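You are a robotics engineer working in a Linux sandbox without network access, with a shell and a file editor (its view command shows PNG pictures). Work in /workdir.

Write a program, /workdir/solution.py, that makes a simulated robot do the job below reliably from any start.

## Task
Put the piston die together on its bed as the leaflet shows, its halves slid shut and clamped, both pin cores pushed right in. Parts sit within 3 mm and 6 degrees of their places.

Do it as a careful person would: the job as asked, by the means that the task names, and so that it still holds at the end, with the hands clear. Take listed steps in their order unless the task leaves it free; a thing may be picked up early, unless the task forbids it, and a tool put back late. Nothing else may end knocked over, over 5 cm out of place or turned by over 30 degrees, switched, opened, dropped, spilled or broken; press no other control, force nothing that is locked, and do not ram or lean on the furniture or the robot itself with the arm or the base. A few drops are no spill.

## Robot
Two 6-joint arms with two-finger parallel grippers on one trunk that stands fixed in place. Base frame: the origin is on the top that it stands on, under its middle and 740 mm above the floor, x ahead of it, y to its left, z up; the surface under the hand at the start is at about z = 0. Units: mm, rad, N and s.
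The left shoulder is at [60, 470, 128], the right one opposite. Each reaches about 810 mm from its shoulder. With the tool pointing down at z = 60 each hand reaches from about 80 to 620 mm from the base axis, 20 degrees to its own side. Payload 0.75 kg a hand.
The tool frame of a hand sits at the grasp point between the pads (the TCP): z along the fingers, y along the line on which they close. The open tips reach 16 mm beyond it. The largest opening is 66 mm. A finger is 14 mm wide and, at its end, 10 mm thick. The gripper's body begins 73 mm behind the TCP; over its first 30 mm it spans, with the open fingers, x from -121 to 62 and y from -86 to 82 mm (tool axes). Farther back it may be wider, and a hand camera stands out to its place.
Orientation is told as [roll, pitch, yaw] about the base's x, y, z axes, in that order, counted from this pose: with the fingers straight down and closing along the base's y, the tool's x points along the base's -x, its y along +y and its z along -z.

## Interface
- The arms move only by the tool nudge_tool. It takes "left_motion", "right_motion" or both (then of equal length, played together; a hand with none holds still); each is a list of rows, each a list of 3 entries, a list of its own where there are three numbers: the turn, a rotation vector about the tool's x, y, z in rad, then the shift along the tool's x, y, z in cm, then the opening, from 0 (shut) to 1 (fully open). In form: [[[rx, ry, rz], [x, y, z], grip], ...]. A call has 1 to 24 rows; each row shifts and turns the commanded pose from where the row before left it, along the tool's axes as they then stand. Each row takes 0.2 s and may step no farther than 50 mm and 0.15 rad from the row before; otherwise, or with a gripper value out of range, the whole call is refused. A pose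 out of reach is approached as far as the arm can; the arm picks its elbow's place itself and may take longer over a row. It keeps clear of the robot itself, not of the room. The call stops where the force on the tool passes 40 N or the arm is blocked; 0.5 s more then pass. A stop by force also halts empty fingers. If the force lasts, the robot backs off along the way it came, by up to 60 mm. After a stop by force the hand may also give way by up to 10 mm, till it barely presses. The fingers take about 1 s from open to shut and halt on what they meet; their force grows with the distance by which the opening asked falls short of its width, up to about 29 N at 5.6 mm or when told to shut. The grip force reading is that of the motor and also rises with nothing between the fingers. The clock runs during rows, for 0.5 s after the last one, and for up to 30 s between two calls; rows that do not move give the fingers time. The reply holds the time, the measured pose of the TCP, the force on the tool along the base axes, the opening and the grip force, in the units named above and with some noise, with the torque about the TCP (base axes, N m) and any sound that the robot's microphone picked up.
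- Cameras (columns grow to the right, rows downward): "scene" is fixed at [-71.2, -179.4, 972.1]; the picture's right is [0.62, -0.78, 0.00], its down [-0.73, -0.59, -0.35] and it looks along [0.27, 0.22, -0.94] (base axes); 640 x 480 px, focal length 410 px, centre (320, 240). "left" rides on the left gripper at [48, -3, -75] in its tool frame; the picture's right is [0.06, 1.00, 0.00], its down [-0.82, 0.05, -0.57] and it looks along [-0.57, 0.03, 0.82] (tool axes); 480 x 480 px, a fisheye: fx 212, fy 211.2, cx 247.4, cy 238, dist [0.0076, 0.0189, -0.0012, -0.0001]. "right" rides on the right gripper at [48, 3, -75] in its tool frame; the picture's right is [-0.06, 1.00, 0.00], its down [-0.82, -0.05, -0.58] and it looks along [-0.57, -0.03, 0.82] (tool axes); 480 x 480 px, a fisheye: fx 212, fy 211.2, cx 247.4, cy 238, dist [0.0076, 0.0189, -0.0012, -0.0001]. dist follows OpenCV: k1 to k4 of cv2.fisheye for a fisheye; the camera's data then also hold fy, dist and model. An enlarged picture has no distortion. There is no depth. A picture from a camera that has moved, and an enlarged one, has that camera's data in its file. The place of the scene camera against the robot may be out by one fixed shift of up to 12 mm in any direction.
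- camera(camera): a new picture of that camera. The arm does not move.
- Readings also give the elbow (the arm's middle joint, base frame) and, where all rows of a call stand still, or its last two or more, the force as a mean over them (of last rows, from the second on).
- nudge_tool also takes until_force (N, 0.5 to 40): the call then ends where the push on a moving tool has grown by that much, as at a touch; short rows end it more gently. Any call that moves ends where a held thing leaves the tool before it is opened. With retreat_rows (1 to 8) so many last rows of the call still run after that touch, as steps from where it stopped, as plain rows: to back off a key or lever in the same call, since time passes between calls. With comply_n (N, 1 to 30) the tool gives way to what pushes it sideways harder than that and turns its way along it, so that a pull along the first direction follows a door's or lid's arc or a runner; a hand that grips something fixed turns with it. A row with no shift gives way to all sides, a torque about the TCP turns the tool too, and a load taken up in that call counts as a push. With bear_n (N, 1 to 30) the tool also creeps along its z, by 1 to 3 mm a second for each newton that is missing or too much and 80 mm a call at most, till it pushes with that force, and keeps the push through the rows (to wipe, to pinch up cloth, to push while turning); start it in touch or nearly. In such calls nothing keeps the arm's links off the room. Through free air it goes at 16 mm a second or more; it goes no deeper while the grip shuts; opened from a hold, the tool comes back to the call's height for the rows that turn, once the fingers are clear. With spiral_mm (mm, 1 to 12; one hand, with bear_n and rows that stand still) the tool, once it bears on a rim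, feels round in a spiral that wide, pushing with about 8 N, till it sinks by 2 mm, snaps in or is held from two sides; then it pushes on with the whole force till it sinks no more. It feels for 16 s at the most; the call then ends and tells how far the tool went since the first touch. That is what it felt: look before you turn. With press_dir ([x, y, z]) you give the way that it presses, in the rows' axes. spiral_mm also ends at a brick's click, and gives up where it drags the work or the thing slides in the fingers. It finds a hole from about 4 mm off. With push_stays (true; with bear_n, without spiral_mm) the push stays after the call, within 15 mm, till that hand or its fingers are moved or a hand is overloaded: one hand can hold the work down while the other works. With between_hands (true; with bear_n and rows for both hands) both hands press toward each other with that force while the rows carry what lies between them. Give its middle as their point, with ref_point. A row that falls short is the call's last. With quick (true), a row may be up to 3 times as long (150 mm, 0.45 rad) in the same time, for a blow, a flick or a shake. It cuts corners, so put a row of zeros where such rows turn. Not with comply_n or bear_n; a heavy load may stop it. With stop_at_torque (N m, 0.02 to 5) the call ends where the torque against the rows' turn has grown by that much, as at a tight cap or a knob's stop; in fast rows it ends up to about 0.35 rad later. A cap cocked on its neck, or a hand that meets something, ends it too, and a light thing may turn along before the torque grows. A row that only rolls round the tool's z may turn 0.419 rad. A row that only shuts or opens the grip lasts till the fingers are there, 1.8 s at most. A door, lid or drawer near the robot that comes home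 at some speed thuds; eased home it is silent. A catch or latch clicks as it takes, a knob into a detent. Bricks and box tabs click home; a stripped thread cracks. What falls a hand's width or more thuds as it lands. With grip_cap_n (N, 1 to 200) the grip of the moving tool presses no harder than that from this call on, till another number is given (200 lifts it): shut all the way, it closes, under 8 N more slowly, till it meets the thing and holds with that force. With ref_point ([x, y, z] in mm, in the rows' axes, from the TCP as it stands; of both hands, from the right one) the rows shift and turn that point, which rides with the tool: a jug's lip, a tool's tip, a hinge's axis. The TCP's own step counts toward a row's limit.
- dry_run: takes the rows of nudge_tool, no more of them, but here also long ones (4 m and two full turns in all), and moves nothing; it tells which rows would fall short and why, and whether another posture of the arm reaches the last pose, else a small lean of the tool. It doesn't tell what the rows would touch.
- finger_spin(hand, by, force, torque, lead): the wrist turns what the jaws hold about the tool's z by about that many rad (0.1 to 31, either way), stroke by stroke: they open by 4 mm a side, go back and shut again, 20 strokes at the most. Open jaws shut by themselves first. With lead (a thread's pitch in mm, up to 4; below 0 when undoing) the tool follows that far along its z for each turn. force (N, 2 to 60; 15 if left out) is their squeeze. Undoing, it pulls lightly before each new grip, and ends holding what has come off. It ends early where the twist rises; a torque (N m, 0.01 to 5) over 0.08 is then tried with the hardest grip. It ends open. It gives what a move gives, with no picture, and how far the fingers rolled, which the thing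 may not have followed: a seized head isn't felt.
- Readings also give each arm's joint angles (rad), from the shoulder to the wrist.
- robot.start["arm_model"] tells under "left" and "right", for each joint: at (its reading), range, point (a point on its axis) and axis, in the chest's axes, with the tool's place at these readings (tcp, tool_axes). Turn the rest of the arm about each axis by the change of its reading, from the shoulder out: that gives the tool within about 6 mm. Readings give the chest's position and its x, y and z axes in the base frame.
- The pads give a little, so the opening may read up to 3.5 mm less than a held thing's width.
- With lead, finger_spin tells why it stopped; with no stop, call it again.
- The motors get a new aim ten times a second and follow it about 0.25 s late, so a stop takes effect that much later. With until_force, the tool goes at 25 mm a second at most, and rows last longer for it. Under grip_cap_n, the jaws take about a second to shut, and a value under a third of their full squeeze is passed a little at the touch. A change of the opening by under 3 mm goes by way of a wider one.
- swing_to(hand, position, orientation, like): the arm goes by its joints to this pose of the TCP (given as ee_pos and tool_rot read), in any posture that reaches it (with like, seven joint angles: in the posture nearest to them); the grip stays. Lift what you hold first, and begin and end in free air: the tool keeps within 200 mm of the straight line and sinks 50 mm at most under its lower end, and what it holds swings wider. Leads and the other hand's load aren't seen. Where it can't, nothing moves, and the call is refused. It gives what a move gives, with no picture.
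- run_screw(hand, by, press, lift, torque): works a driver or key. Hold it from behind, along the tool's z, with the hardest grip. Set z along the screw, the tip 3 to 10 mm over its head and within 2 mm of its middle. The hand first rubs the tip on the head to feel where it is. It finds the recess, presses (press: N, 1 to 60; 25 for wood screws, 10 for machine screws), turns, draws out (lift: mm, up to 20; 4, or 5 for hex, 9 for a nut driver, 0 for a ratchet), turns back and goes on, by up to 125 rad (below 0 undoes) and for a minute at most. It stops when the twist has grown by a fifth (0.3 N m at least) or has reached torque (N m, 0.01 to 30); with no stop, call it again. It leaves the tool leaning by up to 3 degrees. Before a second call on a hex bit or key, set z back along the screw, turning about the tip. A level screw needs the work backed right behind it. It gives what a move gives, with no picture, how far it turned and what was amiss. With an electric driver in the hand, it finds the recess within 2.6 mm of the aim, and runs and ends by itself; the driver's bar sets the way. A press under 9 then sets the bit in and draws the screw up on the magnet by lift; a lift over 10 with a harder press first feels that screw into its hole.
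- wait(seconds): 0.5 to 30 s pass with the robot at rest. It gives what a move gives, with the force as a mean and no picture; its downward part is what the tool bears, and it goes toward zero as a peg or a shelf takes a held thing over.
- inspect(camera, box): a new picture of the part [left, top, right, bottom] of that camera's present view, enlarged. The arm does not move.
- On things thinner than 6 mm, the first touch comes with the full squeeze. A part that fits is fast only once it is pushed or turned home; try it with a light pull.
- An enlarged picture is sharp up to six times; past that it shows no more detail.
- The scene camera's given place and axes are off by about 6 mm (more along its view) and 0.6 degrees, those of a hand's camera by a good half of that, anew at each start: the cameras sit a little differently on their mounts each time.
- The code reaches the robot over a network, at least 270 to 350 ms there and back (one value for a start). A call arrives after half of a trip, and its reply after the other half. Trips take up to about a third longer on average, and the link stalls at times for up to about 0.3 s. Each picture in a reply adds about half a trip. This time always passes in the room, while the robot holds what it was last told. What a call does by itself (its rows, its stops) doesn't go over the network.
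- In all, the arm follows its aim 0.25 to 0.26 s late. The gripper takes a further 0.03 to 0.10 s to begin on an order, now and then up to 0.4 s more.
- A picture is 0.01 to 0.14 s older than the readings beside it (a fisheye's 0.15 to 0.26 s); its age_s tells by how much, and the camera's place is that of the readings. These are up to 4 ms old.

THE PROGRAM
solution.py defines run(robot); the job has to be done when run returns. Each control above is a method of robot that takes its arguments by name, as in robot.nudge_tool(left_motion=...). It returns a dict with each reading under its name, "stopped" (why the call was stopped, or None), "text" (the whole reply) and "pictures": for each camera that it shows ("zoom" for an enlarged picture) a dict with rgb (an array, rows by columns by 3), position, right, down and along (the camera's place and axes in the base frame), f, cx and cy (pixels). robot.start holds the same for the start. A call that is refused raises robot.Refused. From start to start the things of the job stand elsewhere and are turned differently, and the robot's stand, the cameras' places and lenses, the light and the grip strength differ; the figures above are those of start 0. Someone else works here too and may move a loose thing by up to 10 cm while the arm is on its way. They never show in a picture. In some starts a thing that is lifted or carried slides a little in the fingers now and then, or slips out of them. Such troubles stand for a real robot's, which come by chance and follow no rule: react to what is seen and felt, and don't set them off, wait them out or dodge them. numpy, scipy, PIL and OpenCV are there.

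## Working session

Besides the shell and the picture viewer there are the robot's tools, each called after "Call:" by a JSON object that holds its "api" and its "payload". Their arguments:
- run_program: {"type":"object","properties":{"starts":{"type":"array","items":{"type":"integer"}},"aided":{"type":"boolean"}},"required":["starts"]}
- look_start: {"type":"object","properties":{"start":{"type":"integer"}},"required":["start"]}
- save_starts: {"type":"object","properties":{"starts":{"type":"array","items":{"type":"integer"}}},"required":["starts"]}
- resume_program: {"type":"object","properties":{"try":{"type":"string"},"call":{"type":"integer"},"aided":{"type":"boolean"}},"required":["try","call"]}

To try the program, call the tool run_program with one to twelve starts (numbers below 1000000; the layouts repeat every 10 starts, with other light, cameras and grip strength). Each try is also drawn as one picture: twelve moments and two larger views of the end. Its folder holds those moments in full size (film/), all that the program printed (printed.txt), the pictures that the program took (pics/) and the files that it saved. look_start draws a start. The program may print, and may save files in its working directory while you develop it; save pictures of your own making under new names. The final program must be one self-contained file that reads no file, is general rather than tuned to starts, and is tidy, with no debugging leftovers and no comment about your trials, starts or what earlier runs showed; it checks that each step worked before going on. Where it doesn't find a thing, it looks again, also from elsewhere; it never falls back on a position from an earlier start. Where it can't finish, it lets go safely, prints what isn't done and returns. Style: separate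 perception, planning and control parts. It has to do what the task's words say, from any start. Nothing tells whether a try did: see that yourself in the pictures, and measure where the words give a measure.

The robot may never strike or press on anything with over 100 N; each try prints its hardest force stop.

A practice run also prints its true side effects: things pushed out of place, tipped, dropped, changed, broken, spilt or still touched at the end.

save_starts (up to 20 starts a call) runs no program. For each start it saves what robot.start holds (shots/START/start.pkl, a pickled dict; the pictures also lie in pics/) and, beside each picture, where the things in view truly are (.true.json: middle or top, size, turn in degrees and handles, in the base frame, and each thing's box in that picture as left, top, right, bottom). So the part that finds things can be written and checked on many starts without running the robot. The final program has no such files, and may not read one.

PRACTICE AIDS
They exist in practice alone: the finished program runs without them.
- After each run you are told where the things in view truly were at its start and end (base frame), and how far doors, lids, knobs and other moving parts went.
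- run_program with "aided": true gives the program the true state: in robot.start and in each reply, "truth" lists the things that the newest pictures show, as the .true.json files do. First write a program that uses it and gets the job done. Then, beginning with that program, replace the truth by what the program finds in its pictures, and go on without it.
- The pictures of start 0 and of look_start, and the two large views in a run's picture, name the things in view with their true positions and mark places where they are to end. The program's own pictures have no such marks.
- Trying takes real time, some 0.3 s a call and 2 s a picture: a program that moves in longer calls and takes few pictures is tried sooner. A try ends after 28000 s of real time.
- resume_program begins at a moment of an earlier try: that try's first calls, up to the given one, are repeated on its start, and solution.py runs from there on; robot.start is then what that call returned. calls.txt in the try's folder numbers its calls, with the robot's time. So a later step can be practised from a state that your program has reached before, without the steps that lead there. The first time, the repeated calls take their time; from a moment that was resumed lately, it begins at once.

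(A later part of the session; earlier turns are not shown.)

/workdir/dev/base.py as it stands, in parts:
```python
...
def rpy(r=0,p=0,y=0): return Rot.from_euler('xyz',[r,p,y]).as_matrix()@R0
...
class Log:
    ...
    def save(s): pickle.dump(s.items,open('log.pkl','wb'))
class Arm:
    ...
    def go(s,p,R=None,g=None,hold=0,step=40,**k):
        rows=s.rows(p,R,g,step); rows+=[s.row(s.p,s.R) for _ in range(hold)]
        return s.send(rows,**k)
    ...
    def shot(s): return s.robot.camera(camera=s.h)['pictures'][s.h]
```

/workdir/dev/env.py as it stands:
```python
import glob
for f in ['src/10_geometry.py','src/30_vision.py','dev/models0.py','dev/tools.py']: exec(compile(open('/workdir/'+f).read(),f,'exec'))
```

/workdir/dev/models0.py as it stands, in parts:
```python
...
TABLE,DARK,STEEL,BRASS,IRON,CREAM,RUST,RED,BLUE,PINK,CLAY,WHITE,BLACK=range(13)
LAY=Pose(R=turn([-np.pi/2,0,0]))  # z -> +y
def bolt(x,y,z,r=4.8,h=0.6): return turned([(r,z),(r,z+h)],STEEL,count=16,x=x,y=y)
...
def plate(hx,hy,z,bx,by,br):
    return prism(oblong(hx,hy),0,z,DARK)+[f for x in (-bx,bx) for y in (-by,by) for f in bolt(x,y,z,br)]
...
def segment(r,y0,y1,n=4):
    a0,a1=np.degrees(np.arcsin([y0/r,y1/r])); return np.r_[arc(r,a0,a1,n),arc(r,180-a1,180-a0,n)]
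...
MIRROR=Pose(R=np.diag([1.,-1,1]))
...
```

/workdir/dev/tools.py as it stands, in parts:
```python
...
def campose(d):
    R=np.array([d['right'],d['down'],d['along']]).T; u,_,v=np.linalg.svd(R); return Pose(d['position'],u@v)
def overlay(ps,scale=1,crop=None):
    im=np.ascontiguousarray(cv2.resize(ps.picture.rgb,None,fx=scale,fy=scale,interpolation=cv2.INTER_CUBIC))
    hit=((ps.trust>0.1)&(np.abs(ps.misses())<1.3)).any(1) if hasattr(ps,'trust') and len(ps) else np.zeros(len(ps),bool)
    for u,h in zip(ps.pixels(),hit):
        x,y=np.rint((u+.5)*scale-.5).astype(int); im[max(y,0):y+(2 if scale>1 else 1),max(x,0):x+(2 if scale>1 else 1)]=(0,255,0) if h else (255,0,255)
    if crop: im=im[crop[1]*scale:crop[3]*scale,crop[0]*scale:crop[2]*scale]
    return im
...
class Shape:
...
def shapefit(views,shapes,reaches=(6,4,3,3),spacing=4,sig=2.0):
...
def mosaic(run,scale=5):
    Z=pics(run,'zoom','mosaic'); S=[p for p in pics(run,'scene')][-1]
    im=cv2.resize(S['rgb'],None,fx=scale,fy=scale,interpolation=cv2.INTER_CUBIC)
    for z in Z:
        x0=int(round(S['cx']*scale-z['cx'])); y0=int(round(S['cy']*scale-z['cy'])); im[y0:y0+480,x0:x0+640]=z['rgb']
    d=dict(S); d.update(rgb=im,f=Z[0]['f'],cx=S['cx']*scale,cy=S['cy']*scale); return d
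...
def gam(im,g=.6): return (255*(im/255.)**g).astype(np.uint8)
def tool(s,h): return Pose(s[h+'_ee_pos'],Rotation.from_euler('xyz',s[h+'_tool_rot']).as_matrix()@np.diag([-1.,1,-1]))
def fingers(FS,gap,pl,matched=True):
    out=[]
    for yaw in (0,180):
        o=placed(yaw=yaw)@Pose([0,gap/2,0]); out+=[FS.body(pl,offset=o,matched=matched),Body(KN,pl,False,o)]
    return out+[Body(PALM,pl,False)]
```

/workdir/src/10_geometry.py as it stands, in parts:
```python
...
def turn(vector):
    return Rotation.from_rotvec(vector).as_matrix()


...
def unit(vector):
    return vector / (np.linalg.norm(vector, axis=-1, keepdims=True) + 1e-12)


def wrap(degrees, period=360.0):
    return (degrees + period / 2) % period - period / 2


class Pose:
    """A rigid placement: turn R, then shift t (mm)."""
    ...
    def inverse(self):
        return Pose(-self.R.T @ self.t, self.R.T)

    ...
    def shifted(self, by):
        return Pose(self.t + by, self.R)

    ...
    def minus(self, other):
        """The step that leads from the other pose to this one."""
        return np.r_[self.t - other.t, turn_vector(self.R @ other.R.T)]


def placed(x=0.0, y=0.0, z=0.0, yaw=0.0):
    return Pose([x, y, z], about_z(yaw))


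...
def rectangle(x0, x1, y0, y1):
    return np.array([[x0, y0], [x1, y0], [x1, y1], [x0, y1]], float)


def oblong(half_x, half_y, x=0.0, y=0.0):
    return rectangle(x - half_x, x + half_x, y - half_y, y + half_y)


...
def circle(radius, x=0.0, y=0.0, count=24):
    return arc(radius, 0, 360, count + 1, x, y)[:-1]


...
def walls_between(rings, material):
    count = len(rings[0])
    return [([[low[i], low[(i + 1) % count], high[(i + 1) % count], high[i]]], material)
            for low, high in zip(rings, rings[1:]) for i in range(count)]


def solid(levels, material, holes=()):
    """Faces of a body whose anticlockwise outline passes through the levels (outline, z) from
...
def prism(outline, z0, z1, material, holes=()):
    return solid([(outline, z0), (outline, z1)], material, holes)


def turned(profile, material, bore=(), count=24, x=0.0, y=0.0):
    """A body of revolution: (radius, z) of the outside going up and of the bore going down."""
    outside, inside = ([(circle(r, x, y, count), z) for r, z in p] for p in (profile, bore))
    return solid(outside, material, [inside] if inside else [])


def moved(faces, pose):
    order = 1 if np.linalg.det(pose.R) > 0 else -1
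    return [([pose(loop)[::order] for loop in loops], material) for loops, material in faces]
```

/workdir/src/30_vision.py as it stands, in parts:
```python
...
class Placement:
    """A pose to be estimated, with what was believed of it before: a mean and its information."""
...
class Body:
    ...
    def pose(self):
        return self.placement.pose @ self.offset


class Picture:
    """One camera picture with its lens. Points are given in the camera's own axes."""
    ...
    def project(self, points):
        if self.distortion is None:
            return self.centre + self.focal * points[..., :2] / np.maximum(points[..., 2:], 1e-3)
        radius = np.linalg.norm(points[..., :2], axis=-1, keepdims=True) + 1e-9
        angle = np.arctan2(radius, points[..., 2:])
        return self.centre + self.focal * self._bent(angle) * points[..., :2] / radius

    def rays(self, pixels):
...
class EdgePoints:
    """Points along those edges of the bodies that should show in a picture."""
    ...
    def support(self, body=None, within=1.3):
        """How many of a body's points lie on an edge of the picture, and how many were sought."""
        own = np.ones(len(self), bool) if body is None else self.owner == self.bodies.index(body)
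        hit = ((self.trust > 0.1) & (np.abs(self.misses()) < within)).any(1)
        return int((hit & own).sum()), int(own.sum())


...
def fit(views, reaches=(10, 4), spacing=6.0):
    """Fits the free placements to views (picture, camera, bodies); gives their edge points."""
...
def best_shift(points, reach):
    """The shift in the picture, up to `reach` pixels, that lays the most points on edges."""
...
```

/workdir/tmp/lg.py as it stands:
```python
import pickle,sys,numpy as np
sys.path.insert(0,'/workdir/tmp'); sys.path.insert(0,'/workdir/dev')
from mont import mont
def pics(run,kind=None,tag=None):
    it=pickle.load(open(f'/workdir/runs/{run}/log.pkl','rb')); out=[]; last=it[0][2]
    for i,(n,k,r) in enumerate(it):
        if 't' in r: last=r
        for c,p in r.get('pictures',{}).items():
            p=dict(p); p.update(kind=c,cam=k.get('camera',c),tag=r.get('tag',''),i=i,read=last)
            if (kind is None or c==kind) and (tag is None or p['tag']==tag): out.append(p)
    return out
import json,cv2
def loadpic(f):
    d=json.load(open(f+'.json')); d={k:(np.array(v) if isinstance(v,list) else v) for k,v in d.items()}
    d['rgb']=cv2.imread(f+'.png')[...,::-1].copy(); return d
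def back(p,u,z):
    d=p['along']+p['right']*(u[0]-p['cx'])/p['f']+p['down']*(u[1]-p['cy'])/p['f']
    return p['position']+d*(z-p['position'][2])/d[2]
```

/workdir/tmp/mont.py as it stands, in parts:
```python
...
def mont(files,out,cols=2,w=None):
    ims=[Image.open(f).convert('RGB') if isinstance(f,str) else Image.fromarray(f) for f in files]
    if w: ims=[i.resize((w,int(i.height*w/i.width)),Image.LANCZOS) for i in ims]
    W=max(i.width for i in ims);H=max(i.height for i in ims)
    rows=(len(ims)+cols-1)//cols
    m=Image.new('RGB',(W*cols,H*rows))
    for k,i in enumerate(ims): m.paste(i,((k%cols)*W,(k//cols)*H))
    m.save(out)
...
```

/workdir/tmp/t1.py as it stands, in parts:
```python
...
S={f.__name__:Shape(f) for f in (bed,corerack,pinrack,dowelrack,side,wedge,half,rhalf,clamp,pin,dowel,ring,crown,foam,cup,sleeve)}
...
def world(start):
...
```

View /workdir/tmp/a.png

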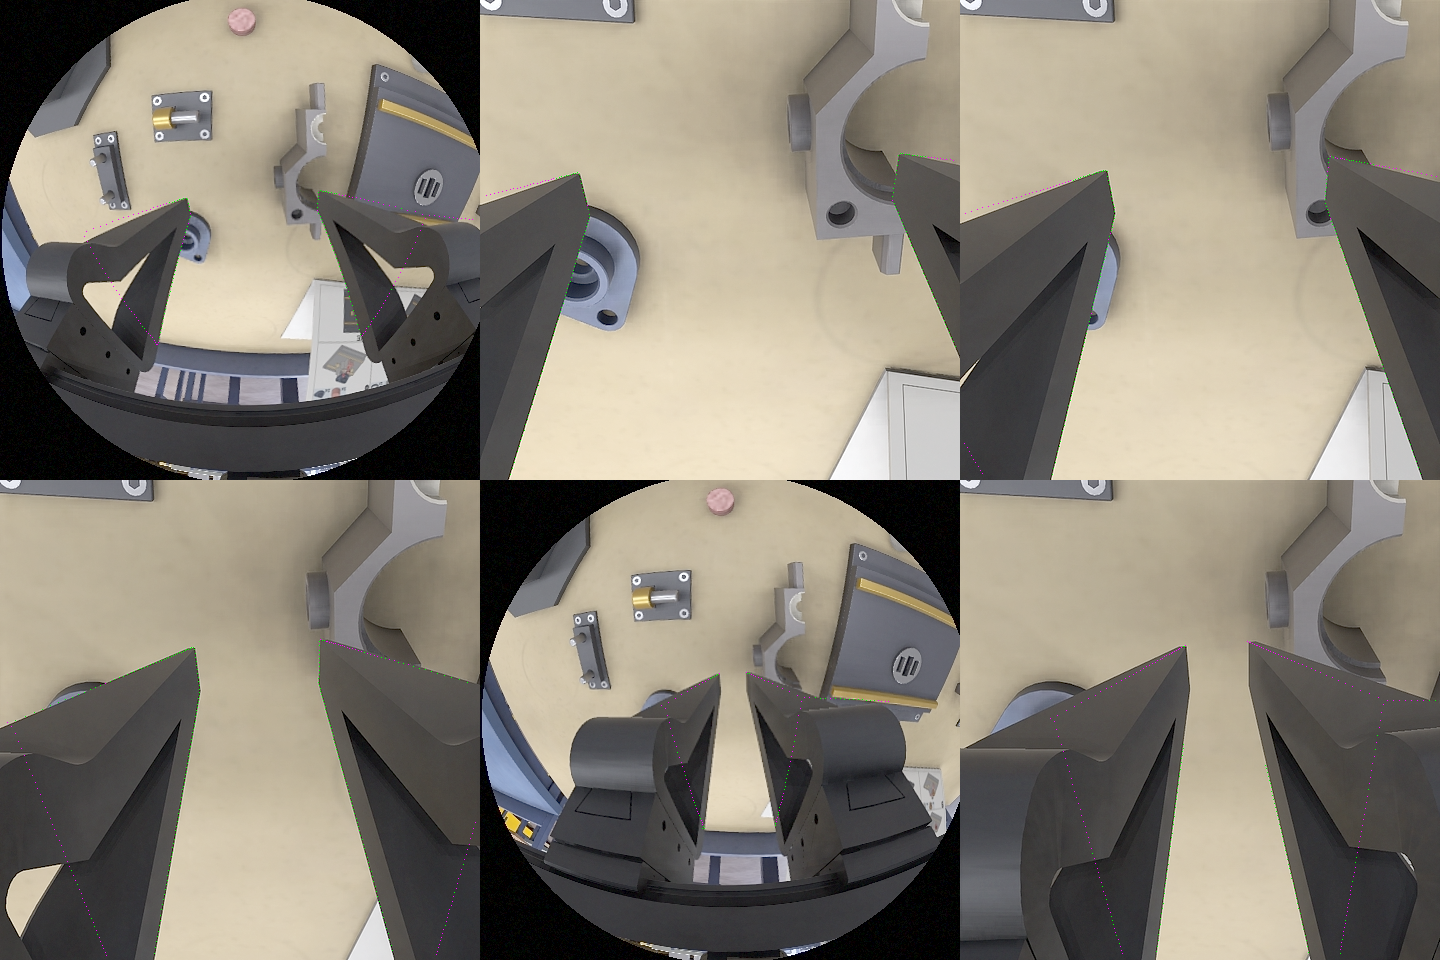

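```bash
cd /workdir; cat > tmp/t3.py <<'EOF'
exec(open('dev/env.py').read())
F=pics('005_start9',None,'fingers')
M=(tool(F[0]['read'],'right').inverse@campose(F[0])).shifted([-1.1,-2.8,-2.7])
N=[];D=[]
for i in (1,3,5,7):
    p=Picture(F[i]); g=F[i]['rgb'].astype(float).mean(2); gap=F[i]['read']['right_finger_gap']
    tip=p.project(M.inverse([5,-gap/2-1,16]))
    pts=[]
    for x in range(max(2,int(tip[0])-110),int(tip[0])-8,3):
        y0=int(tip[1]+(tip[0]-x)*.44); col=np.log(g[y0-20:y0+20,x]+10); k=np.argmin(np.diff(col)); pts.append((x,y0-20+k+.5))
    pts=np.array(pts); c=np.polyfit(pts[:,0],pts[:,1],1); print(gap,c,np.abs(np.polyval(c,pts[:,0])-pts[:,1]).max())
    r=p.rays([[0,c[1]],[100,c[1]+100*c[0]]])@M.R.T; n=unit(np.cross(*r)); N.append(n); D.append(n@(M.t+[0,gap/2,0]))
N=np.array(N);D=np.array(D); print(N)
for z in (16,0,-20,-45):
    x=np.linalg.lstsq(N[:,:2],D-N[:,2]*z,rcond=None); print(z,x[0],x[1])
EOF
python3 tmp/t3.py
```

```text
65.9 [ -0.33 204.17] 5.684341886080802e-14
45.9 [ -0.38 223.23] 0.5310924369747454
26.2 [ -0.35 236.52] 6.106035141329357
12.9 [ -0.4 256. ] 10.205042016806772
[[-0.92  0.25 -0.3 ]
 [-0.9   0.29 -0.31]
 [-0.9   0.27 -0.35]
 [-0.88  0.31 -0.36]]
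16 [7.6 3.4] [0.2]
0 [ 9.57 -9.25] [0.02]
-20 [ 12.04 -25.07] [0.8]
-45 [ 15.13 -44.84] [3.33]
```

```bash
cd /workdir; cat > tmp/t3.py <<'EOF'
exec(open('dev/env.py').read())
F=pics('005_start9',None,'fingers')
M=(tool(F[0]['read'],'right').inverse@campose(F[0])).shifted([-1.1,-2.8,-2.7])
N=[];D=[]
for i,side in ((1,-1),(1,1),(3,-1),(5,-1),(7,-1),(9,-1),(9,1)):
    p=Picture(F[i]); g=F[i]['rgb'].astype(float).max(2); gap=F[i]['read']['right_finger_gap']
    tip=p.project(M.inverse([5,side*(gap/2+1),16]))
    pts=[]
    for d in range(8,110,2):
        x=int(tip[0])+side*d
        if not 0<=x<480: continue
        y0=int(tip[1])-10; col=g[y0:y0+90,x]; k=np.flatnonzero((col[:-3]>100)&(col[3:]<45))
        if len(k): k=k[-1]; c=col[k-2:k+6]; pts.append((x,y0+k-2+np.clip((c-c[-1])/(c[0]-c[-1]),0,1).sum()-.5))
    pts=np.array(pts)
    if len(pts)<8: continue
    for _ in range(5):
        c=np.polyfit(pts[:,0],pts[:,1],1); e=np.abs(np.polyval(c,pts[:,0])-pts[:,1]); pts=pts[e<max(.7,2*np.median(e))]
    print(gap,side,c,len(pts),e.max())
    r=p.rays([[0,c[1]],[100,c[1]+100*c[0]]])@M.R.T; n=unit(np.cross(*r)); D.append(n@(M.t-[0,side*gap/2,0])); N.append(n*[1,side,1])
N=np.array(N);D=np.array(D); print(N)
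for z in (16,0,-20,-45):
    x=np.linalg.lstsq(N[:,:2],D-N[:,2]*z,rcond=None); print(z,x[0],x[1])
EOF
python3 tmp/t3.py
```

```text
65.9 -1 [ -0.34 204.3 ] 15 0.1366049356017527
45.9 -1 [ -0.38 222.93] 41 0.190996075695125
26.2 -1 [ -0.42 247.38] 32 0.1978344475315339
12.9 -1 [ -0.47 268.15] 40 0.20657290469455347
0.0 -1 [ -0.53 299.  ] 38 0.40728319637551635
0.0 1 [ 0.34 77.16] 11 1.1294480153262612
[[-0.92 -0.25 -0.3 ]
 [-0.91 -0.29 -0.31]
 [-0.89 -0.33 -0.33]
 [-0.87 -0.36 -0.34]
 [-0.84 -0.41 -0.36]
 [-0.86 -0.37 -0.36]]
16 [ 6.93 -0.15] [0.15]
0 [10.02  7.77] [0.4]
-20 [13.89 17.67] [1.02]
-45 [18.72 30.05] [2.26]
```

```bash
cd /workdir; cat >> dev/models0.py <<'EOF'
def finger(w=5.2,wf=5.2,t=1.3,W=26,Wf=26.8,yi=6.3,yo=30,Wo=18,z=16,y0=-.3):
    zb=-45.
    base=[[-Wf,yi,zb],[W,yi,zb],[Wo,yo,zb],[-Wo,yo,zb]]; tip=[[-wf,y0,z],[w,y0,z],[w,t,z],[-wf,t,z]]
    return walls_between([np.array(base),np.array(tip)],BLACK)+[([tip],BLACK),([base[::-1]],BLACK)]
EOF
cat > tmp/t2.py <<'EOF'
exec(open('dev/env.py').read())
import pickle
FS=Shape(finger,fixed=('z',),W=20); O=Placement(Pose()); views=[]; cams={'left':[],'right':[]}
def first(pa,cam,b):
    ps=EdgePoints(pa,cam,b); sh=best_shift(ps,20); cam.pose=cam.pose.shifted(-cam.pose.R@np.r_[sh,0]*90/212); return fit([(pa,cam,b)],(10,6,4),3)
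F=pics('005_start9',None,'fingers')
M=tool(F[0]['read'],'right').inverse@campose(F[0]); cam=Placement(M,[3.5,3.5,3.5,.35,.35,.35]); cam.pose=M.shifted([-1.1,-2.8,-2.7])
for f in F[:8]: views.append((Picture(f),cam,fingers(FS,f['read']['right_finger_gap'],O)))
sets=shapefit(views,[FS],(10,6,4,3),sig=5); print(cam.pose.minus(cam.prior))
FS.p0=dict(FS.p)
for st in range(20):
    s=pickle.load(open(f'shots/{st}/start.pkl','rb'))
    for h in cams:
        d=s['pictures'][h]; cam=Placement(tool(s,h).inverse@campose(d),[3.5,3.5,3.5,.35,.35,.35]); v=(Picture(d),cam,fingers(FS,s[h+'_finger_gap'],O))
        ps=first(*v); views.append(v); cams[h].append(cam)
FS.free.append('z')
sets=shapefit(views,[FS],(4,3,3),sig=5)
for h in cams:
    D=np.array([c.pose.minus(c.prior) for c in cams[h]]); D[:,3:]*=57.3; print(h,D.mean(0),D.std(0))
print([p.support() for p in sets[:20]])
mont([gam(overlay(sets[i])) for i in (1,5,8)],'tmp/a.png',3)
EOF
python3 tmp/t2.py
```

```text
finger w=5.43, wf=5.14, t=1.15, W=18.38, Wf=26.21, yi=6.84, yo=31.75?, Wo=17.54?, y0=-0.14
[-1.1  -1.92 -3.74  0.02 -0.01  0.01]
finger w=5.34, wf=5.63, t=2.01, W=18.85, Wf=26.22, yi=6.48, yo=25.93?, Wo=20.11, y0=1.12, z=21.11
left [-1.1   0.19 -0.23  0.09 -0.15  0.07] [2.51 1.95 2.45 0.35 0.53 0.26]
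right [-1.23 -0.35  2.2  -0.12 -0.26  0.34] [3.05 2.29 3.82 0.36 0.45 0.19]
[(91, 195), (127, 199), (100, 193), (164, 271), (84, 155), (182, 377), (59, 116), (131, 295), (125, 204), (140, 207), (137, 221), (137, 203), (132, 214), (138, 216), (130, 203), (133, 203), (125, 205), (125, 200), (143, 205), (132, 235)]
```

View /workdir/tmp/a.png

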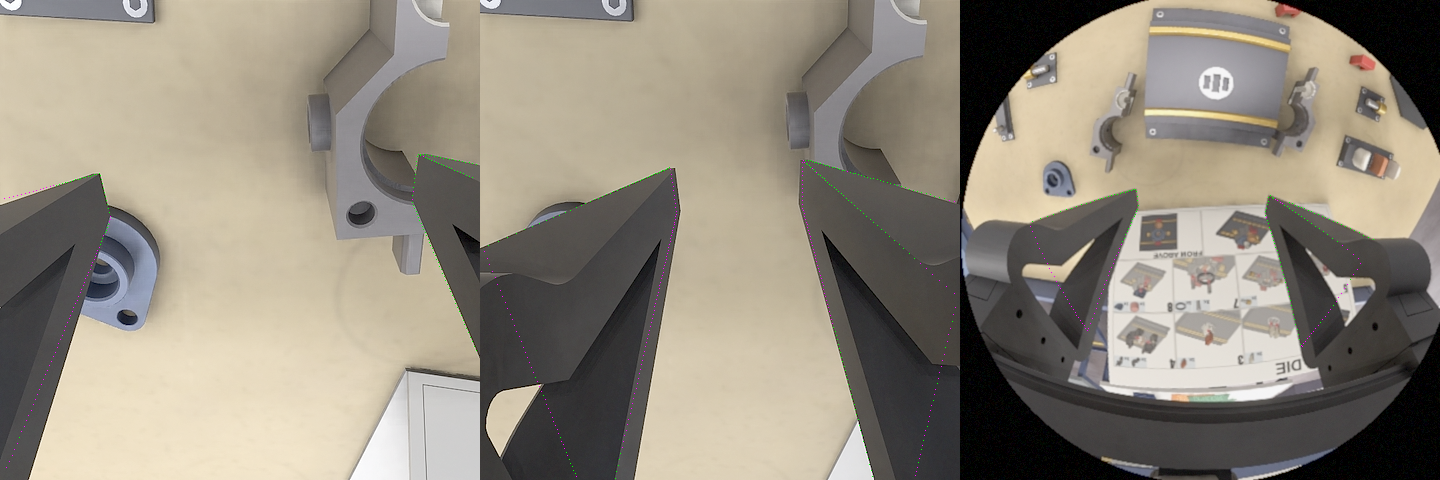

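```bash
cd /workdir; cat > tmp/t3.py <<'EOF'
exec(open('dev/env.py').read())
F=pics('005_start9',None,'fingers')
up=lambda im:cv2.resize(gam(im,.5),None,fx=3,fy=3,interpolation=cv2.INTER_CUBIC)
mont([up(F[1]['rgb'][160:300,0:160]),up(F[3]['rgb'][160:300,0:160]),up(F[9]['rgb'][140:280,170:330])],'tmp/a.png',3)
EOF
python3 tmp/t3.py
```

```text
(no output)
```

View /workdir/tmp/a.png

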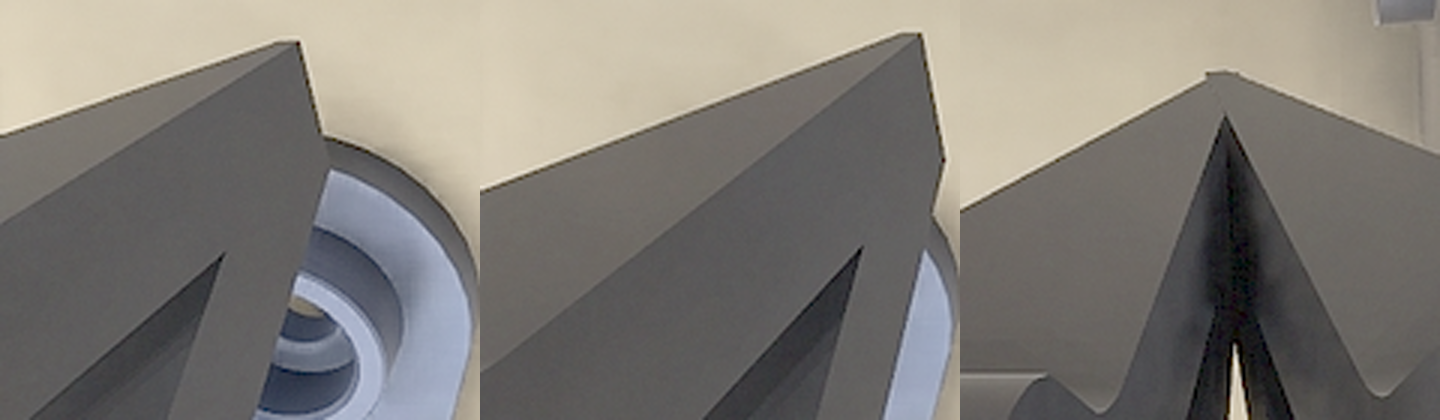

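```bash
cd /workdir; cat > tmp/t2.py <<'EOF'
exec(open('dev/env.py').read())
import pickle
FS=Shape(finger,fixed=('z',),W=18.4,Wf=26.2,yi=6.8); O=Placement(Pose()); views=[]; cams={'left':[],'right':[]}
def first(pa,cam,b):
    ps=EdgePoints(pa,cam,b); sh=best_shift(ps,20); cam.pose=cam.pose.shifted(-cam.pose.R@np.r_[sh,0]*90/212); return fit([(pa,cam,b)],(10,6,4),3)
F=pics('005_start9',None,'fingers')
M=tool(F[0]['read'],'right').inverse@campose(F[0]); cam=Placement(M,[3.5,3.5,3.5,.35,.35,.35]); cam.pose=M.shifted([-1.1,-2.8,-2.7])
for f in F[:8]: views.append((Picture(f),cam,fingers(FS,f['read']['right_finger_gap'],O)))
sets=shapefit(views,[FS],(10,10,10,6,6,4,3),sig=15); print(cam.pose.minus(cam.prior)); print([p.support() for p in sets[:20]])
for st in range(20):
    s=pickle.load(open(f'shots/{st}/start.pkl','rb'))
    for h in cams:
        d=s['pictures'][h]; cam=Placement(tool(s,h).inverse@campose(d),[3.5,3.5,3.5,.35,.35,.35]); v=(Picture(d),cam,fingers(FS,s[h+'_finger_gap'],O))
        sets+=first(*v); views.append(v); cams[h].append(cam)
for h in cams:
    D=np.array([c.pose.minus(c.prior) for c in cams[h]]); D[:,3:]*=57.3; print(h,D.mean(0),D.std(0)); print(D[9])
print([p.support() for p in sets[8:30]])
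mont([gam(overlay(sets[i])) for i in (1,5,8)],'tmp/a.png',3)
EOF
python3 tmp/t2.py
```

```text
finger w=5.43, wf=5.11, t=1.15, W=18.40, Wf=26.15, yi=6.92, yo=31.45?, Wo=17.73?, y0=-0.14
[-1.08 -1.83 -3.74  0.02 -0.01  0.01]
[(86, 136), (118, 191), (97, 137), (183, 266), (91, 119), (245, 378), (42, 69), (179, 348)]
left [-1.    0.62 -1.34  0.21 -0.95  0.11] [3.03 1.91 2.44 0.14 0.2  0.14]
[-7.14  0.22  0.54  0.21 -0.87  0.01]
right [-1.3   0.13  1.23  0.17 -1.03  0.31] [3.63 2.03 3.58 0.24 0.21 0.22]
[-0.44 -2.69 -3.62  0.4  -0.7   0.32]
[(122, 182), (169, 205), (125, 192), (152, 196), (126, 190), (167, 212), (147, 196), (154, 202), (155, 196), (126, 179), (158, 193), (126, 206), (135, 201), (172, 227), (146, 210), (160, 227), (137, 188), (139, 203), (115, 186), (130, 184), (148, 197), (145, 211)]
```

View /workdir/tmp/a.png

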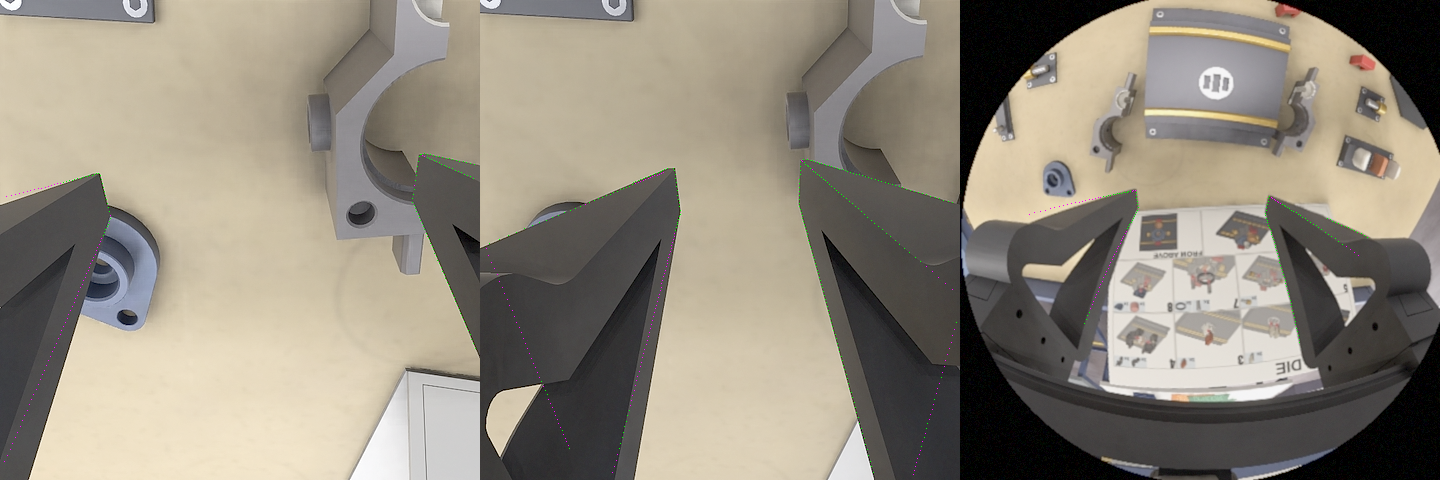

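```bash
cd /workdir; python3 - <<'EOF'
s=open('dev/tools.py').read()
s=s.replace("""    for yaw in (0,180):
        o=placed(yaw=yaw)@Pose([0,gap/2,0])""","""    for m in (Pose(),MIRROR):
        o=m@Pose([0,gap/2,0])""")
open('dev/tools.py','w').write(s)
s=open('tmp/t2.py').read()
s=s.replace("for h in cams:\n    D=","sets2=shapefit(views,[FS],(4,3,3),sig=15)\nfor h in cams:\n    D=")
open('tmp/t2.py','w').write(s)
EOF
python3 tmp/t2.py
```

```text
finger w=7.72?, wf=2.32?, t=1.33, W=19.13?, Wf=26.15?, yi=6.64, yo=31.43?, Wo=18.79?, y0=-0.35
[-0.38 -3.42 -3.39  0.    0.    0.  ]
[(144, 178), (217, 222), (154, 206), (300, 317), (145, 201), (326, 409), (86, 142), (306, 378)]
finger w=9.14?, wf=0.76?, t=0.79, W=20.31?, Wf=24.84?, yi=6.63, yo=31.85?, Wo=19.87?, y0=-0.40
left [ 0.06  0.18  0.19 -0.13 -0.    0.03] [2.94 2.28 2.94 0.16 0.25 0.28]
[-6.79  0.56  1.82  0.18  0.37 -0.28]
right [-0.14 -0.57  2.12 -0.06  0.03  0.03] [3.5  2.1  3.64 0.19 0.17 0.3 ]
[ 1.29 -3.52 -3.02  0.02 -0.01  0.08]
[(33, 253), (69, 269), (50, 263), (69, 269), (24, 256), (73, 280), (95, 302), (40, 290), (82, 272), (20, 250), (77, 272), (32, 257), (53, 269), (52, 298), (34, 282), (14, 273), (82, 295), (29, 269), (31, 228), (62, 262), (48, 267), (25, 276)]
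```

```bash
cd /workdir; cat >> dev/models0.py <<'EOF'
def finger(w=9.1,wf=.8,t=1.0,W=20.3,Wf=24.8,yi=6.63,yo=31.8,Wo=19.9,z=16,y0=-.38):
    zb=-45.
    base=[[-Wf,yi,zb],[W,yi,zb],[Wo,yo,zb],[-Wo,yo,zb]]; tip=[[-wf,y0,z],[w,y0,z],[w,t,z],[-wf,t,z]]
    return walls_between([np.array(base),np.array(tip)],BLACK)+[([tip],BLACK),([base[::-1]],BLACK)]
def bed(fx0=-114.7,fx1=89.3,fy=97.9,fz=10.4,bx0=-89.8,bx1=63.9,bz=21.2,r0=-68.7,r1=43.2,rw=8.5,rt=1.2,ro=1.2,rh=6.8,rh2=8,ry=96,dr=23.5,dz=26.2,mx=12.8,my=4.8,sx=9.6,sy=4.06,so=12.8,boltx0=-103.9,boltx1=79,bolty=87,br=5,bh=.5):
    f=prism(rectangle(fx0,fx1,-fy,fy),0,fz,DARK)+prism(rectangle(bx0,bx1,-fy,fy),fz,bz,DARK)
    for x0,x1,a,b in ((r0-rw,r0,ro,rt),(r1,r1+rw,rt,ro)):
        f+=solid([(rectangle(x0,x1,-ry,ry),bz),(rectangle(x0,x1,-ry,ry),bz+rh),(rectangle(x0+a,x1-b,-ry+1,ry-1),bz+rh2)],BRASS)
    holes=[[(oblong(a,b,0,y),dz),(oblong(a,b,0,y),dz-4.5)] for a,b,y in ((mx,my,0),(sx,sy,so),(sx,sy,-so))]
    f+=prism(circle(dr,count=28),bz,dz,STEEL,holes)
    for x in (boltx0,boltx1):
        for y in (-bolty,bolty): f+=bolt(x,y,fz,br,bh)
    return f
def half(x0=-65.7,x1=40.3,ya=35.8,xc=-11.7,xd=-29.8,yd=16.8,rb=23.9,rr=26.4,rc=27.2,zr=38,h=47.4,hx=28.7,hy=25.8,hr=5.3,bx=-49.9,br=12.3,bc=13.3,bz=38.8,t0=-87.5,t1=62,ty=7.65,tz0=25.9,tz1=45.5,tc=2,tcz=2,pr=11,py=44.2,pz=21,ph=7.6,px=0,sr=4.7):
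    def outline(r,b): return np.r_[[[x1,0],[x1,ya],[xc,ya],[xd,yd],[x0,yd],[x0,0]],arc(b,180,0,11,bx),arc(r,180,0,15)]
    f=prism(outline(rb,sr),0,zr,IRON)+prism(outline(rr,sr),zr,bz,IRON)+solid([(outline(rr,br),bz),(outline(rr,br),h-1),(outline(rc,bc),h)],IRON,[[(circle(hr,hx,hy,16),h),(circle(hr,hx,hy,16),bz+.3)]])
    for a,b in ((t0,x0),(x1,t1)): f+=solid([(rectangle(a,b,0,ty),tz0),(rectangle(a,b,0,ty),tz1-tcz),(rectangle(a,b,0,ty-tc),tz1)],IRON)
    return f+moved(turned([(pr,30),(pr,py)],IRON,[(ph,py),(ph,36.5)]),Pose([px,0,pz])@LAY)
def rhalf(**k): return moved(half(**k),MIRROR)
rhalf.__signature__=__import__('inspect').signature(half)
def crown(R=31,hx=28.9,hy=25.9,hr=5.9,e=9.5,t=9.5,B=18.75,Bc=18,b=13.2,bc=14,h=23.5,zb=9.9,c=8.4,a=72):
    o=np.r_[arc(R,a+20,340-a,15),arc(e,-a-20,0,6,hx,-hy),arc(e,0,a+20,6,hx,hy)]
    return prism(o,0,t,BLUE,[[(circle(hr,hx,y,16),t),(circle(hr,hx,y,16),0)] for y in (-hy,hy)])+turned([(B,t),(B,h-.8),(Bc,h)],BLUE,[(bc,h),(b,h-.8),(b,zb),(c,zb),(c,t+.05)],32)
def dowel(r=5,c=1.2,h=30,cz=1.2): return turned([(r-c,0),(r,cz),(r,h-cz),(r-c,h)],STEEL,count=20)
def pin(r=6,R=11,l=26,c=1.4,L=18,C=1): return moved(turned([(r-c,-l),(r,c-l),(r,0)],STEEL)+turned([(R-C,0),(R,C),(R,L-C),(R-C,L)],BRASS),LAY)
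def clamp(hx=15,hy=7.9,h=33.8,s=8.6,zs=17.2,s0=10.5,zc=3.6,c=.8):
    f=solid([(oblong(hx,hy),zs),(oblong(hx,hy),h-c),(oblong(hx-c,hy-c),h)],RED)
    for k in (0,180): f+=moved(solid([(rectangle(s0,hx,-hy,hy),0),(rectangle(s,hx,-hy,hy),zc),(rectangle(s,hx,-hy,hy),zs)],RED),placed(yaw=k))
    return f
def ring(R=25.8,r=21.2,h=9.6,c=.6): return turned([(R,0),(R,h-c),(R-c,h)],BLACK,[(r+c,h),(r,h-c),(r,0)],32)
def foam(r=12,h=16.5,c=.8): return turned([(r,0),(r,h-c),(r-c,h)],PINK)
def cup(r0=15.9,z1=18,r1=15.9,z2=32,r2=20.5,h=39.8,R=21.1,ri=17.9): return turned([(r0,0),(r1,z1),(r2,z2),(R,h)],CLAY,[(ri,h),(ri-6,2)],32)
def sleeve(r=13,ri=8,h=35.5,c=.6): return turned([(r,0),(r,h-c),(r-c,h)],WHITE,[(ri,h),(ri,0)],32)
def corerack(hx=31.7,hy=74.9,z=3,bx=23.8,by=67,br=5,kx=17.8,ky=74.8,kz=19): return plate(hx,hy,z,bx,by,br)+prism(oblong(kx,ky),z,kz,DARK)
def pinrack(hx=25.7,hy=31.8,z=3,bx=19,by=25,br=5): return plate(hx,hy,z,bx,by,br)
def dowelrack(hx=51.7,hy=17.9,z=3,bx=44,by=10,br=5,kx=36.8,ky=12.8,kz=13): return plate(hx,hy,z,bx,by,br)+prism(oblong(kx,ky),z,kz,DARK)
def side(r=19.2,y0=6.5,y1=17.3,h=33.6,c=2.4,cz=3,y2=15.9,z0=2,tx=9,ty=3.5,to=12.6,tz=12):
    return solid([(segment(r,y0,y1),z0),(segment(r,y0,y1),h-cz),(segment(r-c,y0,y2),h)],CREAM)+prism(oblong(tx,ty,0,to),-tz,z0,CREAM)
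def wedge(r=19,y=6,h=33.6,c=2,cz=3,y2=5.9,z0=2,tx=12,ty=4.2,tz=12):
    return solid([(segment(r,-y,y,3),z0),(segment(r,-y,y,3),h-cz),(segment(r-c,-y2,y2,3),h)],RUST)+prism(oblong(tx,ty),-tz,z0,RUST)
EOF
sed -i 's/y2=15.9,z0=2/y2=15.3,z0=2/' dev/models0.py
cat > tmp/t4.py <<'EOF'
exec(open('tmp/t1.py').read().split("if __name__")[0])
FS=Shape(finger); views=[]; out=[]; info=[]
for run,st in (('005_start9',9),('006_start12',12),('006_start1',1),('006_start7',7)):
    B=world(st); bodies=list(B.values()); P=pics(run); s0=P[0]['read']; mount={}
    for h in ('left','right'):
        d=s0['pictures'][h]; cam=Placement(tool(s0,h).inverse@campose(d),[3.5,3.5,3.5,.35,.35,.35]); b=fingers(FS,66,Placement(Pose())); pa=Picture(d)
        sh=best_shift(EdgePoints(pa,cam,b),20); cam.pose=cam.pose.shifted(-cam.pose.R@np.r_[sh,0]*90/212); fit([(pa,cam,b)],(10,6,4),3); mount[h]=cam.pose
    for a,z in zip(P[3:],P[4:]):
        if a['kind'] not in mount or a['tag']=='fingers': continue
        h=a['kind']; T=tool(a['read'],h); cam=Placement(T@mount[h],[10,10,10,4,4,4]); pa,pz=Picture(a),Picture(z)
        F=lambda:fingers(FS,66,Placement(cam.pose@mount[h].inverse),False)
        sh=aim(pa,cam,bodies+F(),25); fit([(pa,cam,bodies+F())],(10,8,6,4)); b=bodies+F(); ps=fit([(pa,cam,b),(pz,cam,b)],(8,4))
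        d=(cam.pose@mount[h].inverse).minus(T); su=[p.support() for p in ps]; print(st,h,a['tag'],T.t.round(),round(T.yaw%360-180),sh,d[:3].round(1),np.degrees(d[3:]).round(1),su)
        if su[1][0]>.45*su[1][1]: b=bodies+F(); views+=[(pa,cam,b),(pz,cam,b)]; info.append(a['tag'])
    if st!=9:
        m=mosaic(run); t,R,_,_=pickle.load(open(f'tmp/cam{st}.pkl','rb')); cam=Placement(campose(m),[6,6,6,.6,.6,.6]); cam.pose=Pose(t,R); out.append((Picture(m),cam,bodies))
sets=shapefit(views+out,list(S.values()),(5,4,3),sig=1,spacing=6)
pickle.dump([(t,overlay(p)) for t,p in zip(info,sets[1::2])],open('tmp/ov.pkl','wb'))
EOF
time python3 tmp/t4.py
```

```text
9 left bed [163.  -3.  78.] 25 [-1 -1] [ 1.4  2.9 -3.3] [ 0.2 -0.1 -1.4] [(606, 794), (384, 659)]
9 left bed [186.  43.  79.] 55 [-1  1] [ 2.3  0.3 -3.5] [-0.1  0.2 -1.3] [(497, 710), (437, 601)]
9 left bed [237.  48.  87.] -120 [1 1] [ 0.3 -1.9 -3.8] [-0.4  0.4 -1.3] [(586, 781), (350, 496)]
9 left bed [242. -39. 118.] 164 [-3  1] [ 1.9  1.2 -3.2] [-0.3 -0.1 -1.3] [(483, 650), (242, 377)]
9 left lhalf [205. 231.  96.] -30 [-1  0] [ 0.6 -2.2 -4.4] [-0.3  0.3 -1.3] [(600, 737), (605, 717)]
9 left lhalf [155. 228.  98.] 120 [-1  1] [ 2.3  0.  -4.2] [-0.   0.1 -1.3] [(686, 889), (576, 711)]
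9 left lhalf [130. 187.  97.] 77 [-2  1] [ 1.7  2.5 -3.8] [ 0.2  0.3 -1.4] [(446, 590), (553, 650)]
9 left lhalf [156. 142.  98.] 28 [-3  0] [-0.9  3.4 -3.7] [ 0.2  0.6 -1.5] [(610, 796), (758, 880)]
9 left lhalf [201. 146.  99.] -148 [-1 -1] [-2.9  1.1 -3.6] [ 0.   0.7 -1.4] [(459, 626), (631, 749)]
9 left lhalf [232. 184. 128.] -130 [-4 -2] [ 1.7  2.2 -4. ] [ 0.2  0.2 -1.4] [(527, 605), (330, 395)]
9 left lpin [140. 298.  96.] -64 [-3  2] [ 1.7  2.  -4.8] [ 0.2  0.1 -1.4] [(370, 457), (521, 612)]
9 left lpin [171. 337.  95.] 51 [1 1] [ 2.3 -0.9 -4.7] [-0.1  0.1 -1.4] [(504, 672), (446, 545)]
9 left cores [275. 356.  98.] -20 [-1  1] [ 2.8 -1.4 -4.6] [-0.1  0.1 -1.3] [(400, 463), (459, 541)]
9 left cores [248. 312.  99.] -55 [-5  1] [ 1.8  2.1 -4.9] [-0.2  0.1 -1.4] [(393, 445), (463, 517)]
9 left cores [267. 268.  99.] -131 [-6 -5] [-0.9  3.3 -4.2] [-0.2  0.5 -1.5] [(344, 395), (409, 483)]
9 left clamp [ 59. 301.  96.] 31 [-1  2] [ 2.4  1.9 -2.9] [ 0.7  0.5 -1.3] [(458, 530), (345, 441)]
9 left clamp [ 90. 343.  95.] 90 [1 1] [ 2.  -0.9 -4. ] [ 0.1  0.  -1.1] [(407, 524), (166, 207)]
9 left clamp [130. 345.  92.] 60 [ 3 -1] [ 2.4 -2.4 -3.6] [-0.3  1.  -1.4] [(421, 535), (243, 354)]
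9 left ring [117. 343.  96.] 120 [ 3 -1] [ 0.5 -2.1 -3.9] [-0.2  0.4 -1.3] [(416, 526), (290, 357)]
9 right rhalf [ 160. -167.   98.] -180 [ 5 -5] [ 2.3 -2.  -0.3] [-1.3 -0.9 -1.3] [(522, 611), (557, 609)]
9 right rhalf [ 183. -213.   94.] -24 [8 2] [ 2.3 -2.6  0.1] [-1.5 -1.  -1.1] [(598, 678), (524, 610)]
9 right rhalf [ 235. -217.   96.] -28 [1 6] [ 2.1 -2.2  0.3] [-1.5 -0.9 -1.1] [(567, 691), (574, 707)]
9 right rhalf [ 188. -124.   96.] -169 [-3 -5] [ 1.7 -1.5 -0.7] [-0.9 -1.1 -1.2] [(628, 792), (750, 830)]
9 right rhalf [ 237. -127.   96.] 135 [-8  0] [ 1.9 -1.2 -0.1] [-1.  -1.2 -1.2] [(604, 736), (666, 747)]
9 right rhalf [ 262. -168.  124.] -97 [ 5 -2] [ 0.5 -1.5  0.4] [-1.6 -1.  -1.3] [(597, 677), (354, 415)]
9 right crown [ 280. -284.   89.] -157 [ 5 -1] [ 1.8 -2.3 -0.3] [-1.3  0.5 -1.1] [(460, 537), (393, 544)]
9 right crown [ 316. -333.   90.] 57 [2 3] [ 0.9 -2.2 -1.3] [-1.4  0.4 -1.1] [(416, 486), (405, 540)]
9 right dowels [ 247. -434.   92.] -27 [2 4] [ 0.2 -2.1  0.7] [-1.7  0.2 -1.1] [(279, 341), (489, 525)]
9 right dowels [ 208. -388.   94.] 78 [ 6 -2] [ 1.4 -2.6  1. ] [-1.6  0.1 -1.3] [(292, 342), (438, 449)]
9 right foam [  83. -305.   93.] 177 [9 3] [ 4.8 -2.3  0.9] [-1.2 -1.3 -1.1] [(437, 497), (99, 122)]
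9 right cup [  30. -318.   95.] 134 [9 3] [ 5.6 -1.6 -0.1] [-0.7 -1.6 -1.3] [(309, 349), (256, 262)]
9 right sleeve [  62. -115.   93.] 65 [8 6] [ 3.6 -1.5 -1.3] [-1.2 -1.6 -1.3] [(471, 569), (389, 455)]
12 right bed [ 204. -129.   91.] -92 [ 5 -1] [ 3.4 -8.1  2.1] [ 0.5  3.8 -2.1] [(381, 529), (421, 542)]
12 right rail [ 162. -129.   84.] -91 [12  5] [ 4.8 -7.5  0.5] [-0.4  3.5 -2.6] [(258, 497), (110, 213)]
12 right rail [ 257. -132.   85.] -91 [-1 -6] [ 3.5 -6.7  3.6] [ 1.4  3.7 -1.9] [(340, 453), (396, 501)]
1 right bed [ 201. -131.   87.] -92 [5 4] [-3.5 -8.6  2.6] [-1.   1.3 -1.9] [(502, 643), (531, 667)]
1 right rail [ 160. -133.   81.] -91 [8 7] [ 2.2 -6.9  1. ] [-0.8  1.5 -1.6] [(308, 588), (124, 363)]
1 right rail [ 258. -134.   84.] -92 [-4  2] [-3.9 -7.8  2.9] [-0.9  1.5 -1.7] [(488, 634), (435, 533)]
7 right bed [ 201. -131.   86.] -91 [ 0 10] [ 1.5 -5.6 -5.8] [-2.2  0.5  0.2] [(588, 777), (627, 792)]
7 right rail [ 162. -132.   79.] -90 [ 4 11] [ 3.1 -6.3 -5. ] [-2.1  0.4  0.6] [(561, 714), (137, 346)]
7 right rail [ 260. -134.   83.] -91 [-2 12] [-0.4 -3.9 -4.7] [-1.9  0.7  0.6] [(575, 741), (384, 501)]
bed fx0=-114.65, fx1=89.49, fy=97.84, fz=10.09, bx0=-89.72, bx1=64.04, bz=21.06, r0=-68.79, r1=42.95, rw=8.43, rt=0.27, ro=-0.31, rh=7.84, rh2=8.30, ry=95.84, dr=23.53, dz=26.30, mx=12.99, my=4.96, sx=9.77, sy=4.26, so=12.83, boltx0=-103.88, boltx1=79.09, bolty=86.95, br=5.00, bh=0.90
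corerack hx=31.77, hy=74.89, z=3.03, bx=23.83, by=67.07, br=5.11, kx=17.81, ky=74.93, kz=18.94
pinrack hx=25.69, hy=31.83, z=3.25, bx=19.01, by=25.01, br=4.99
dowelrack hx=51.57, hy=17.92, z=2.97, bx=44.00, by=10.01, br=4.92, kx=36.86, ky=12.79, kz=12.88
side r=19.24, y0=6.76, y1=17.53, h=33.39, c=2.19, cz=3.62, y2=15.99, z0=2.11
wedge r=19.11, y=5.54, h=33.85, c=2.49, cz=3.63, y2=5.95, z0=3.20
half x0=-66.05, x1=40.09, ya=35.89, xc=-12.08, xd=-30.03, yd=16.95, rb=23.93, rr=26.50, rc=26.74, zr=37.52, h=47.31, hx=28.86, hy=25.99, hr=5.13, bx=-49.98, br=12.27, bc=13.89, bz=37.55, t0=-87.88, t1=61.81, ty=7.68, tz0=26.07, tz1=45.36, tc=2.09, tcz=2.14, pr=11.12, py=43.87, pz=19.50, ph=7.98, px=-0.06, sr=4.77
rhalf x0=-65.81, x1=39.92, ya=35.83, xc=-11.97, xd=-29.99, yd=16.95, rb=23.85, rr=26.39, rc=27.14, zr=37.53, h=47.42, hx=28.54, hy=25.87, hr=5.08, bx=-49.92, br=12.32, bc=13.38, bz=37.61, t0=-87.81, t1=61.73, ty=7.78, tz0=25.59, tz1=45.37, tc=1.57, tcz=1.99, pr=11.15, py=43.70, pz=19.25, ph=7.95, px=0.11, sr=4.77
clamp hx=14.94, hy=7.92, h=32.94, s=8.63, zs=18.43, s0=10.66, zc=3.16, c=0.43
pin r=6.02, R=10.50, l=25.86, c=1.36, L=18.14, C=0.09
dowel r=4.93, c=1.16, h=28.92, cz=1.13
ring R=25.91, r=21.20, h=8.13, c=0.01
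crown R=31.01, hx=28.98, hy=25.99, hr=6.06, e=10.41, t=9.15, B=18.85, Bc=18.52, b=13.34, bc=14.55, h=23.16, zb=9.65, c=10.03, a=74.52?
foam r=11.99, h=15.28, c=-0.00
cup r0=15.99, z1=18.00?, r1=15.90?, z2=31.72?, r2=21.05?, h=39.52, R=21.05, ri=17.95
sleeve r=13.06, ri=7.90, h=34.27, c=0.04
real	1m50.256s
user	3m8.817s
sys	0m2.909s
```

```bash
cd /workdir
cat > src/40_kin.py <<'EOF'
class Linkage:
    """An arm's six moving joints, in the base frame."""

    def __init__(self, start, hand):
        model = start["arm_model"][hand]
        chest = Pose(start["chest position"], np.array(start["chest axes"]).T)
        self.moving = [i for i, (low, high) in enumerate(model["range"]) if high > low]
        self.home, self.range, points, axes = (
            np.array(model[key], float)[self.moving] for key in ("at", "range", "point", "axis"))
        self.points, self.axes = chest(points), unit(axes @ chest.R.T)
        self.tool = chest @ Pose(model["tcp"], square(np.array(model["tool_axes"]).T))

    def forward(self, angles):
        """The tool's pose, and the step it makes for a turn of each joint."""
        R, t, points, axes = np.eye(3), np.zeros(3), [], []
        for point, axis, own in zip(self.points, self.axes,
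                                    turn(self.axes * (angles - self.home)[:, None])):
            points.append(R @ point + t)
            axes.append(R @ axis)
            R, t = R @ own, R @ (point - own @ point) + t
        tool = Pose(t, R) @ self.tool
        return tool, np.c_[np.cross(axes, tool.t - points), axes].T

    def inverse(self, pose, near):
        """The joint angles next to `near` that give the pose, or come nearest to it."""
        angles, weights = np.array(near, float), np.r_[1, 1, 1, 200, 200, 200]
        for _ in range(40):
            tool, jacobian = self.forward(angles)
            miss, jacobian = pose.minus(tool) * weights, jacobian * weights[:, None]
            if np.abs(miss).max() < 0.005:
                break
            step = np.linalg.solve(jacobian.T @ jacobian + 4 * np.eye(6), jacobian.T @ miss)
            angles += step * min(1.0, 0.4 / np.abs(step).max())
        return angles
EOF
python3 - <<'EOF'
s=open('/workdir/src/10_geometry.py').read()
s=s.replace('''def wrap(''','''def square(matrix):
    """The turn nearest to a matrix of rounded axes."""
    left, _, right = np.linalg.svd(matrix)
    return left @ right


def wrap(''')
open('/workdir/src/10_geometry.py','w').write(s)
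EOF
cat > dev/exp1.py <<'EOF'
def run(robot):
    robot=Log(robot)
    try:
        rng=np.random.default_rng(1)
        L,Rr=Arm(robot,'left'),Arm(robot,'right')
        for a,c,yaw,away in ((L,[200,30,110],-1.2,[300,470,200]),(Rr,[200,-30,110],1.2,[300,-470,200])):
            a.go([a.p[0]-60,a.p[1],250]); a.go(c,rpy(0,0,yaw),hold=2)
            for i in range(36):
                s=[30,10,4][i%3]
                p=np.array(c)+rng.uniform(-1,1,3)*s; R=rpy(*(rng.uniform(-1,1,3)*s/300+[0,0,yaw]))
                robot.tag=('mv',a.h,p,R); a.go(p,R,step=10)
                if i%4==0: robot.tag=('hold',a.h,p,R); a.go(p,R,hold=2)
                robot.tag='pic'; a.shot()
            a.go(away,rpy())
    finally: robot.save()
EOF
cat dev/base.py dev/exp1.py > solution.py
```

```text
(no output)
```

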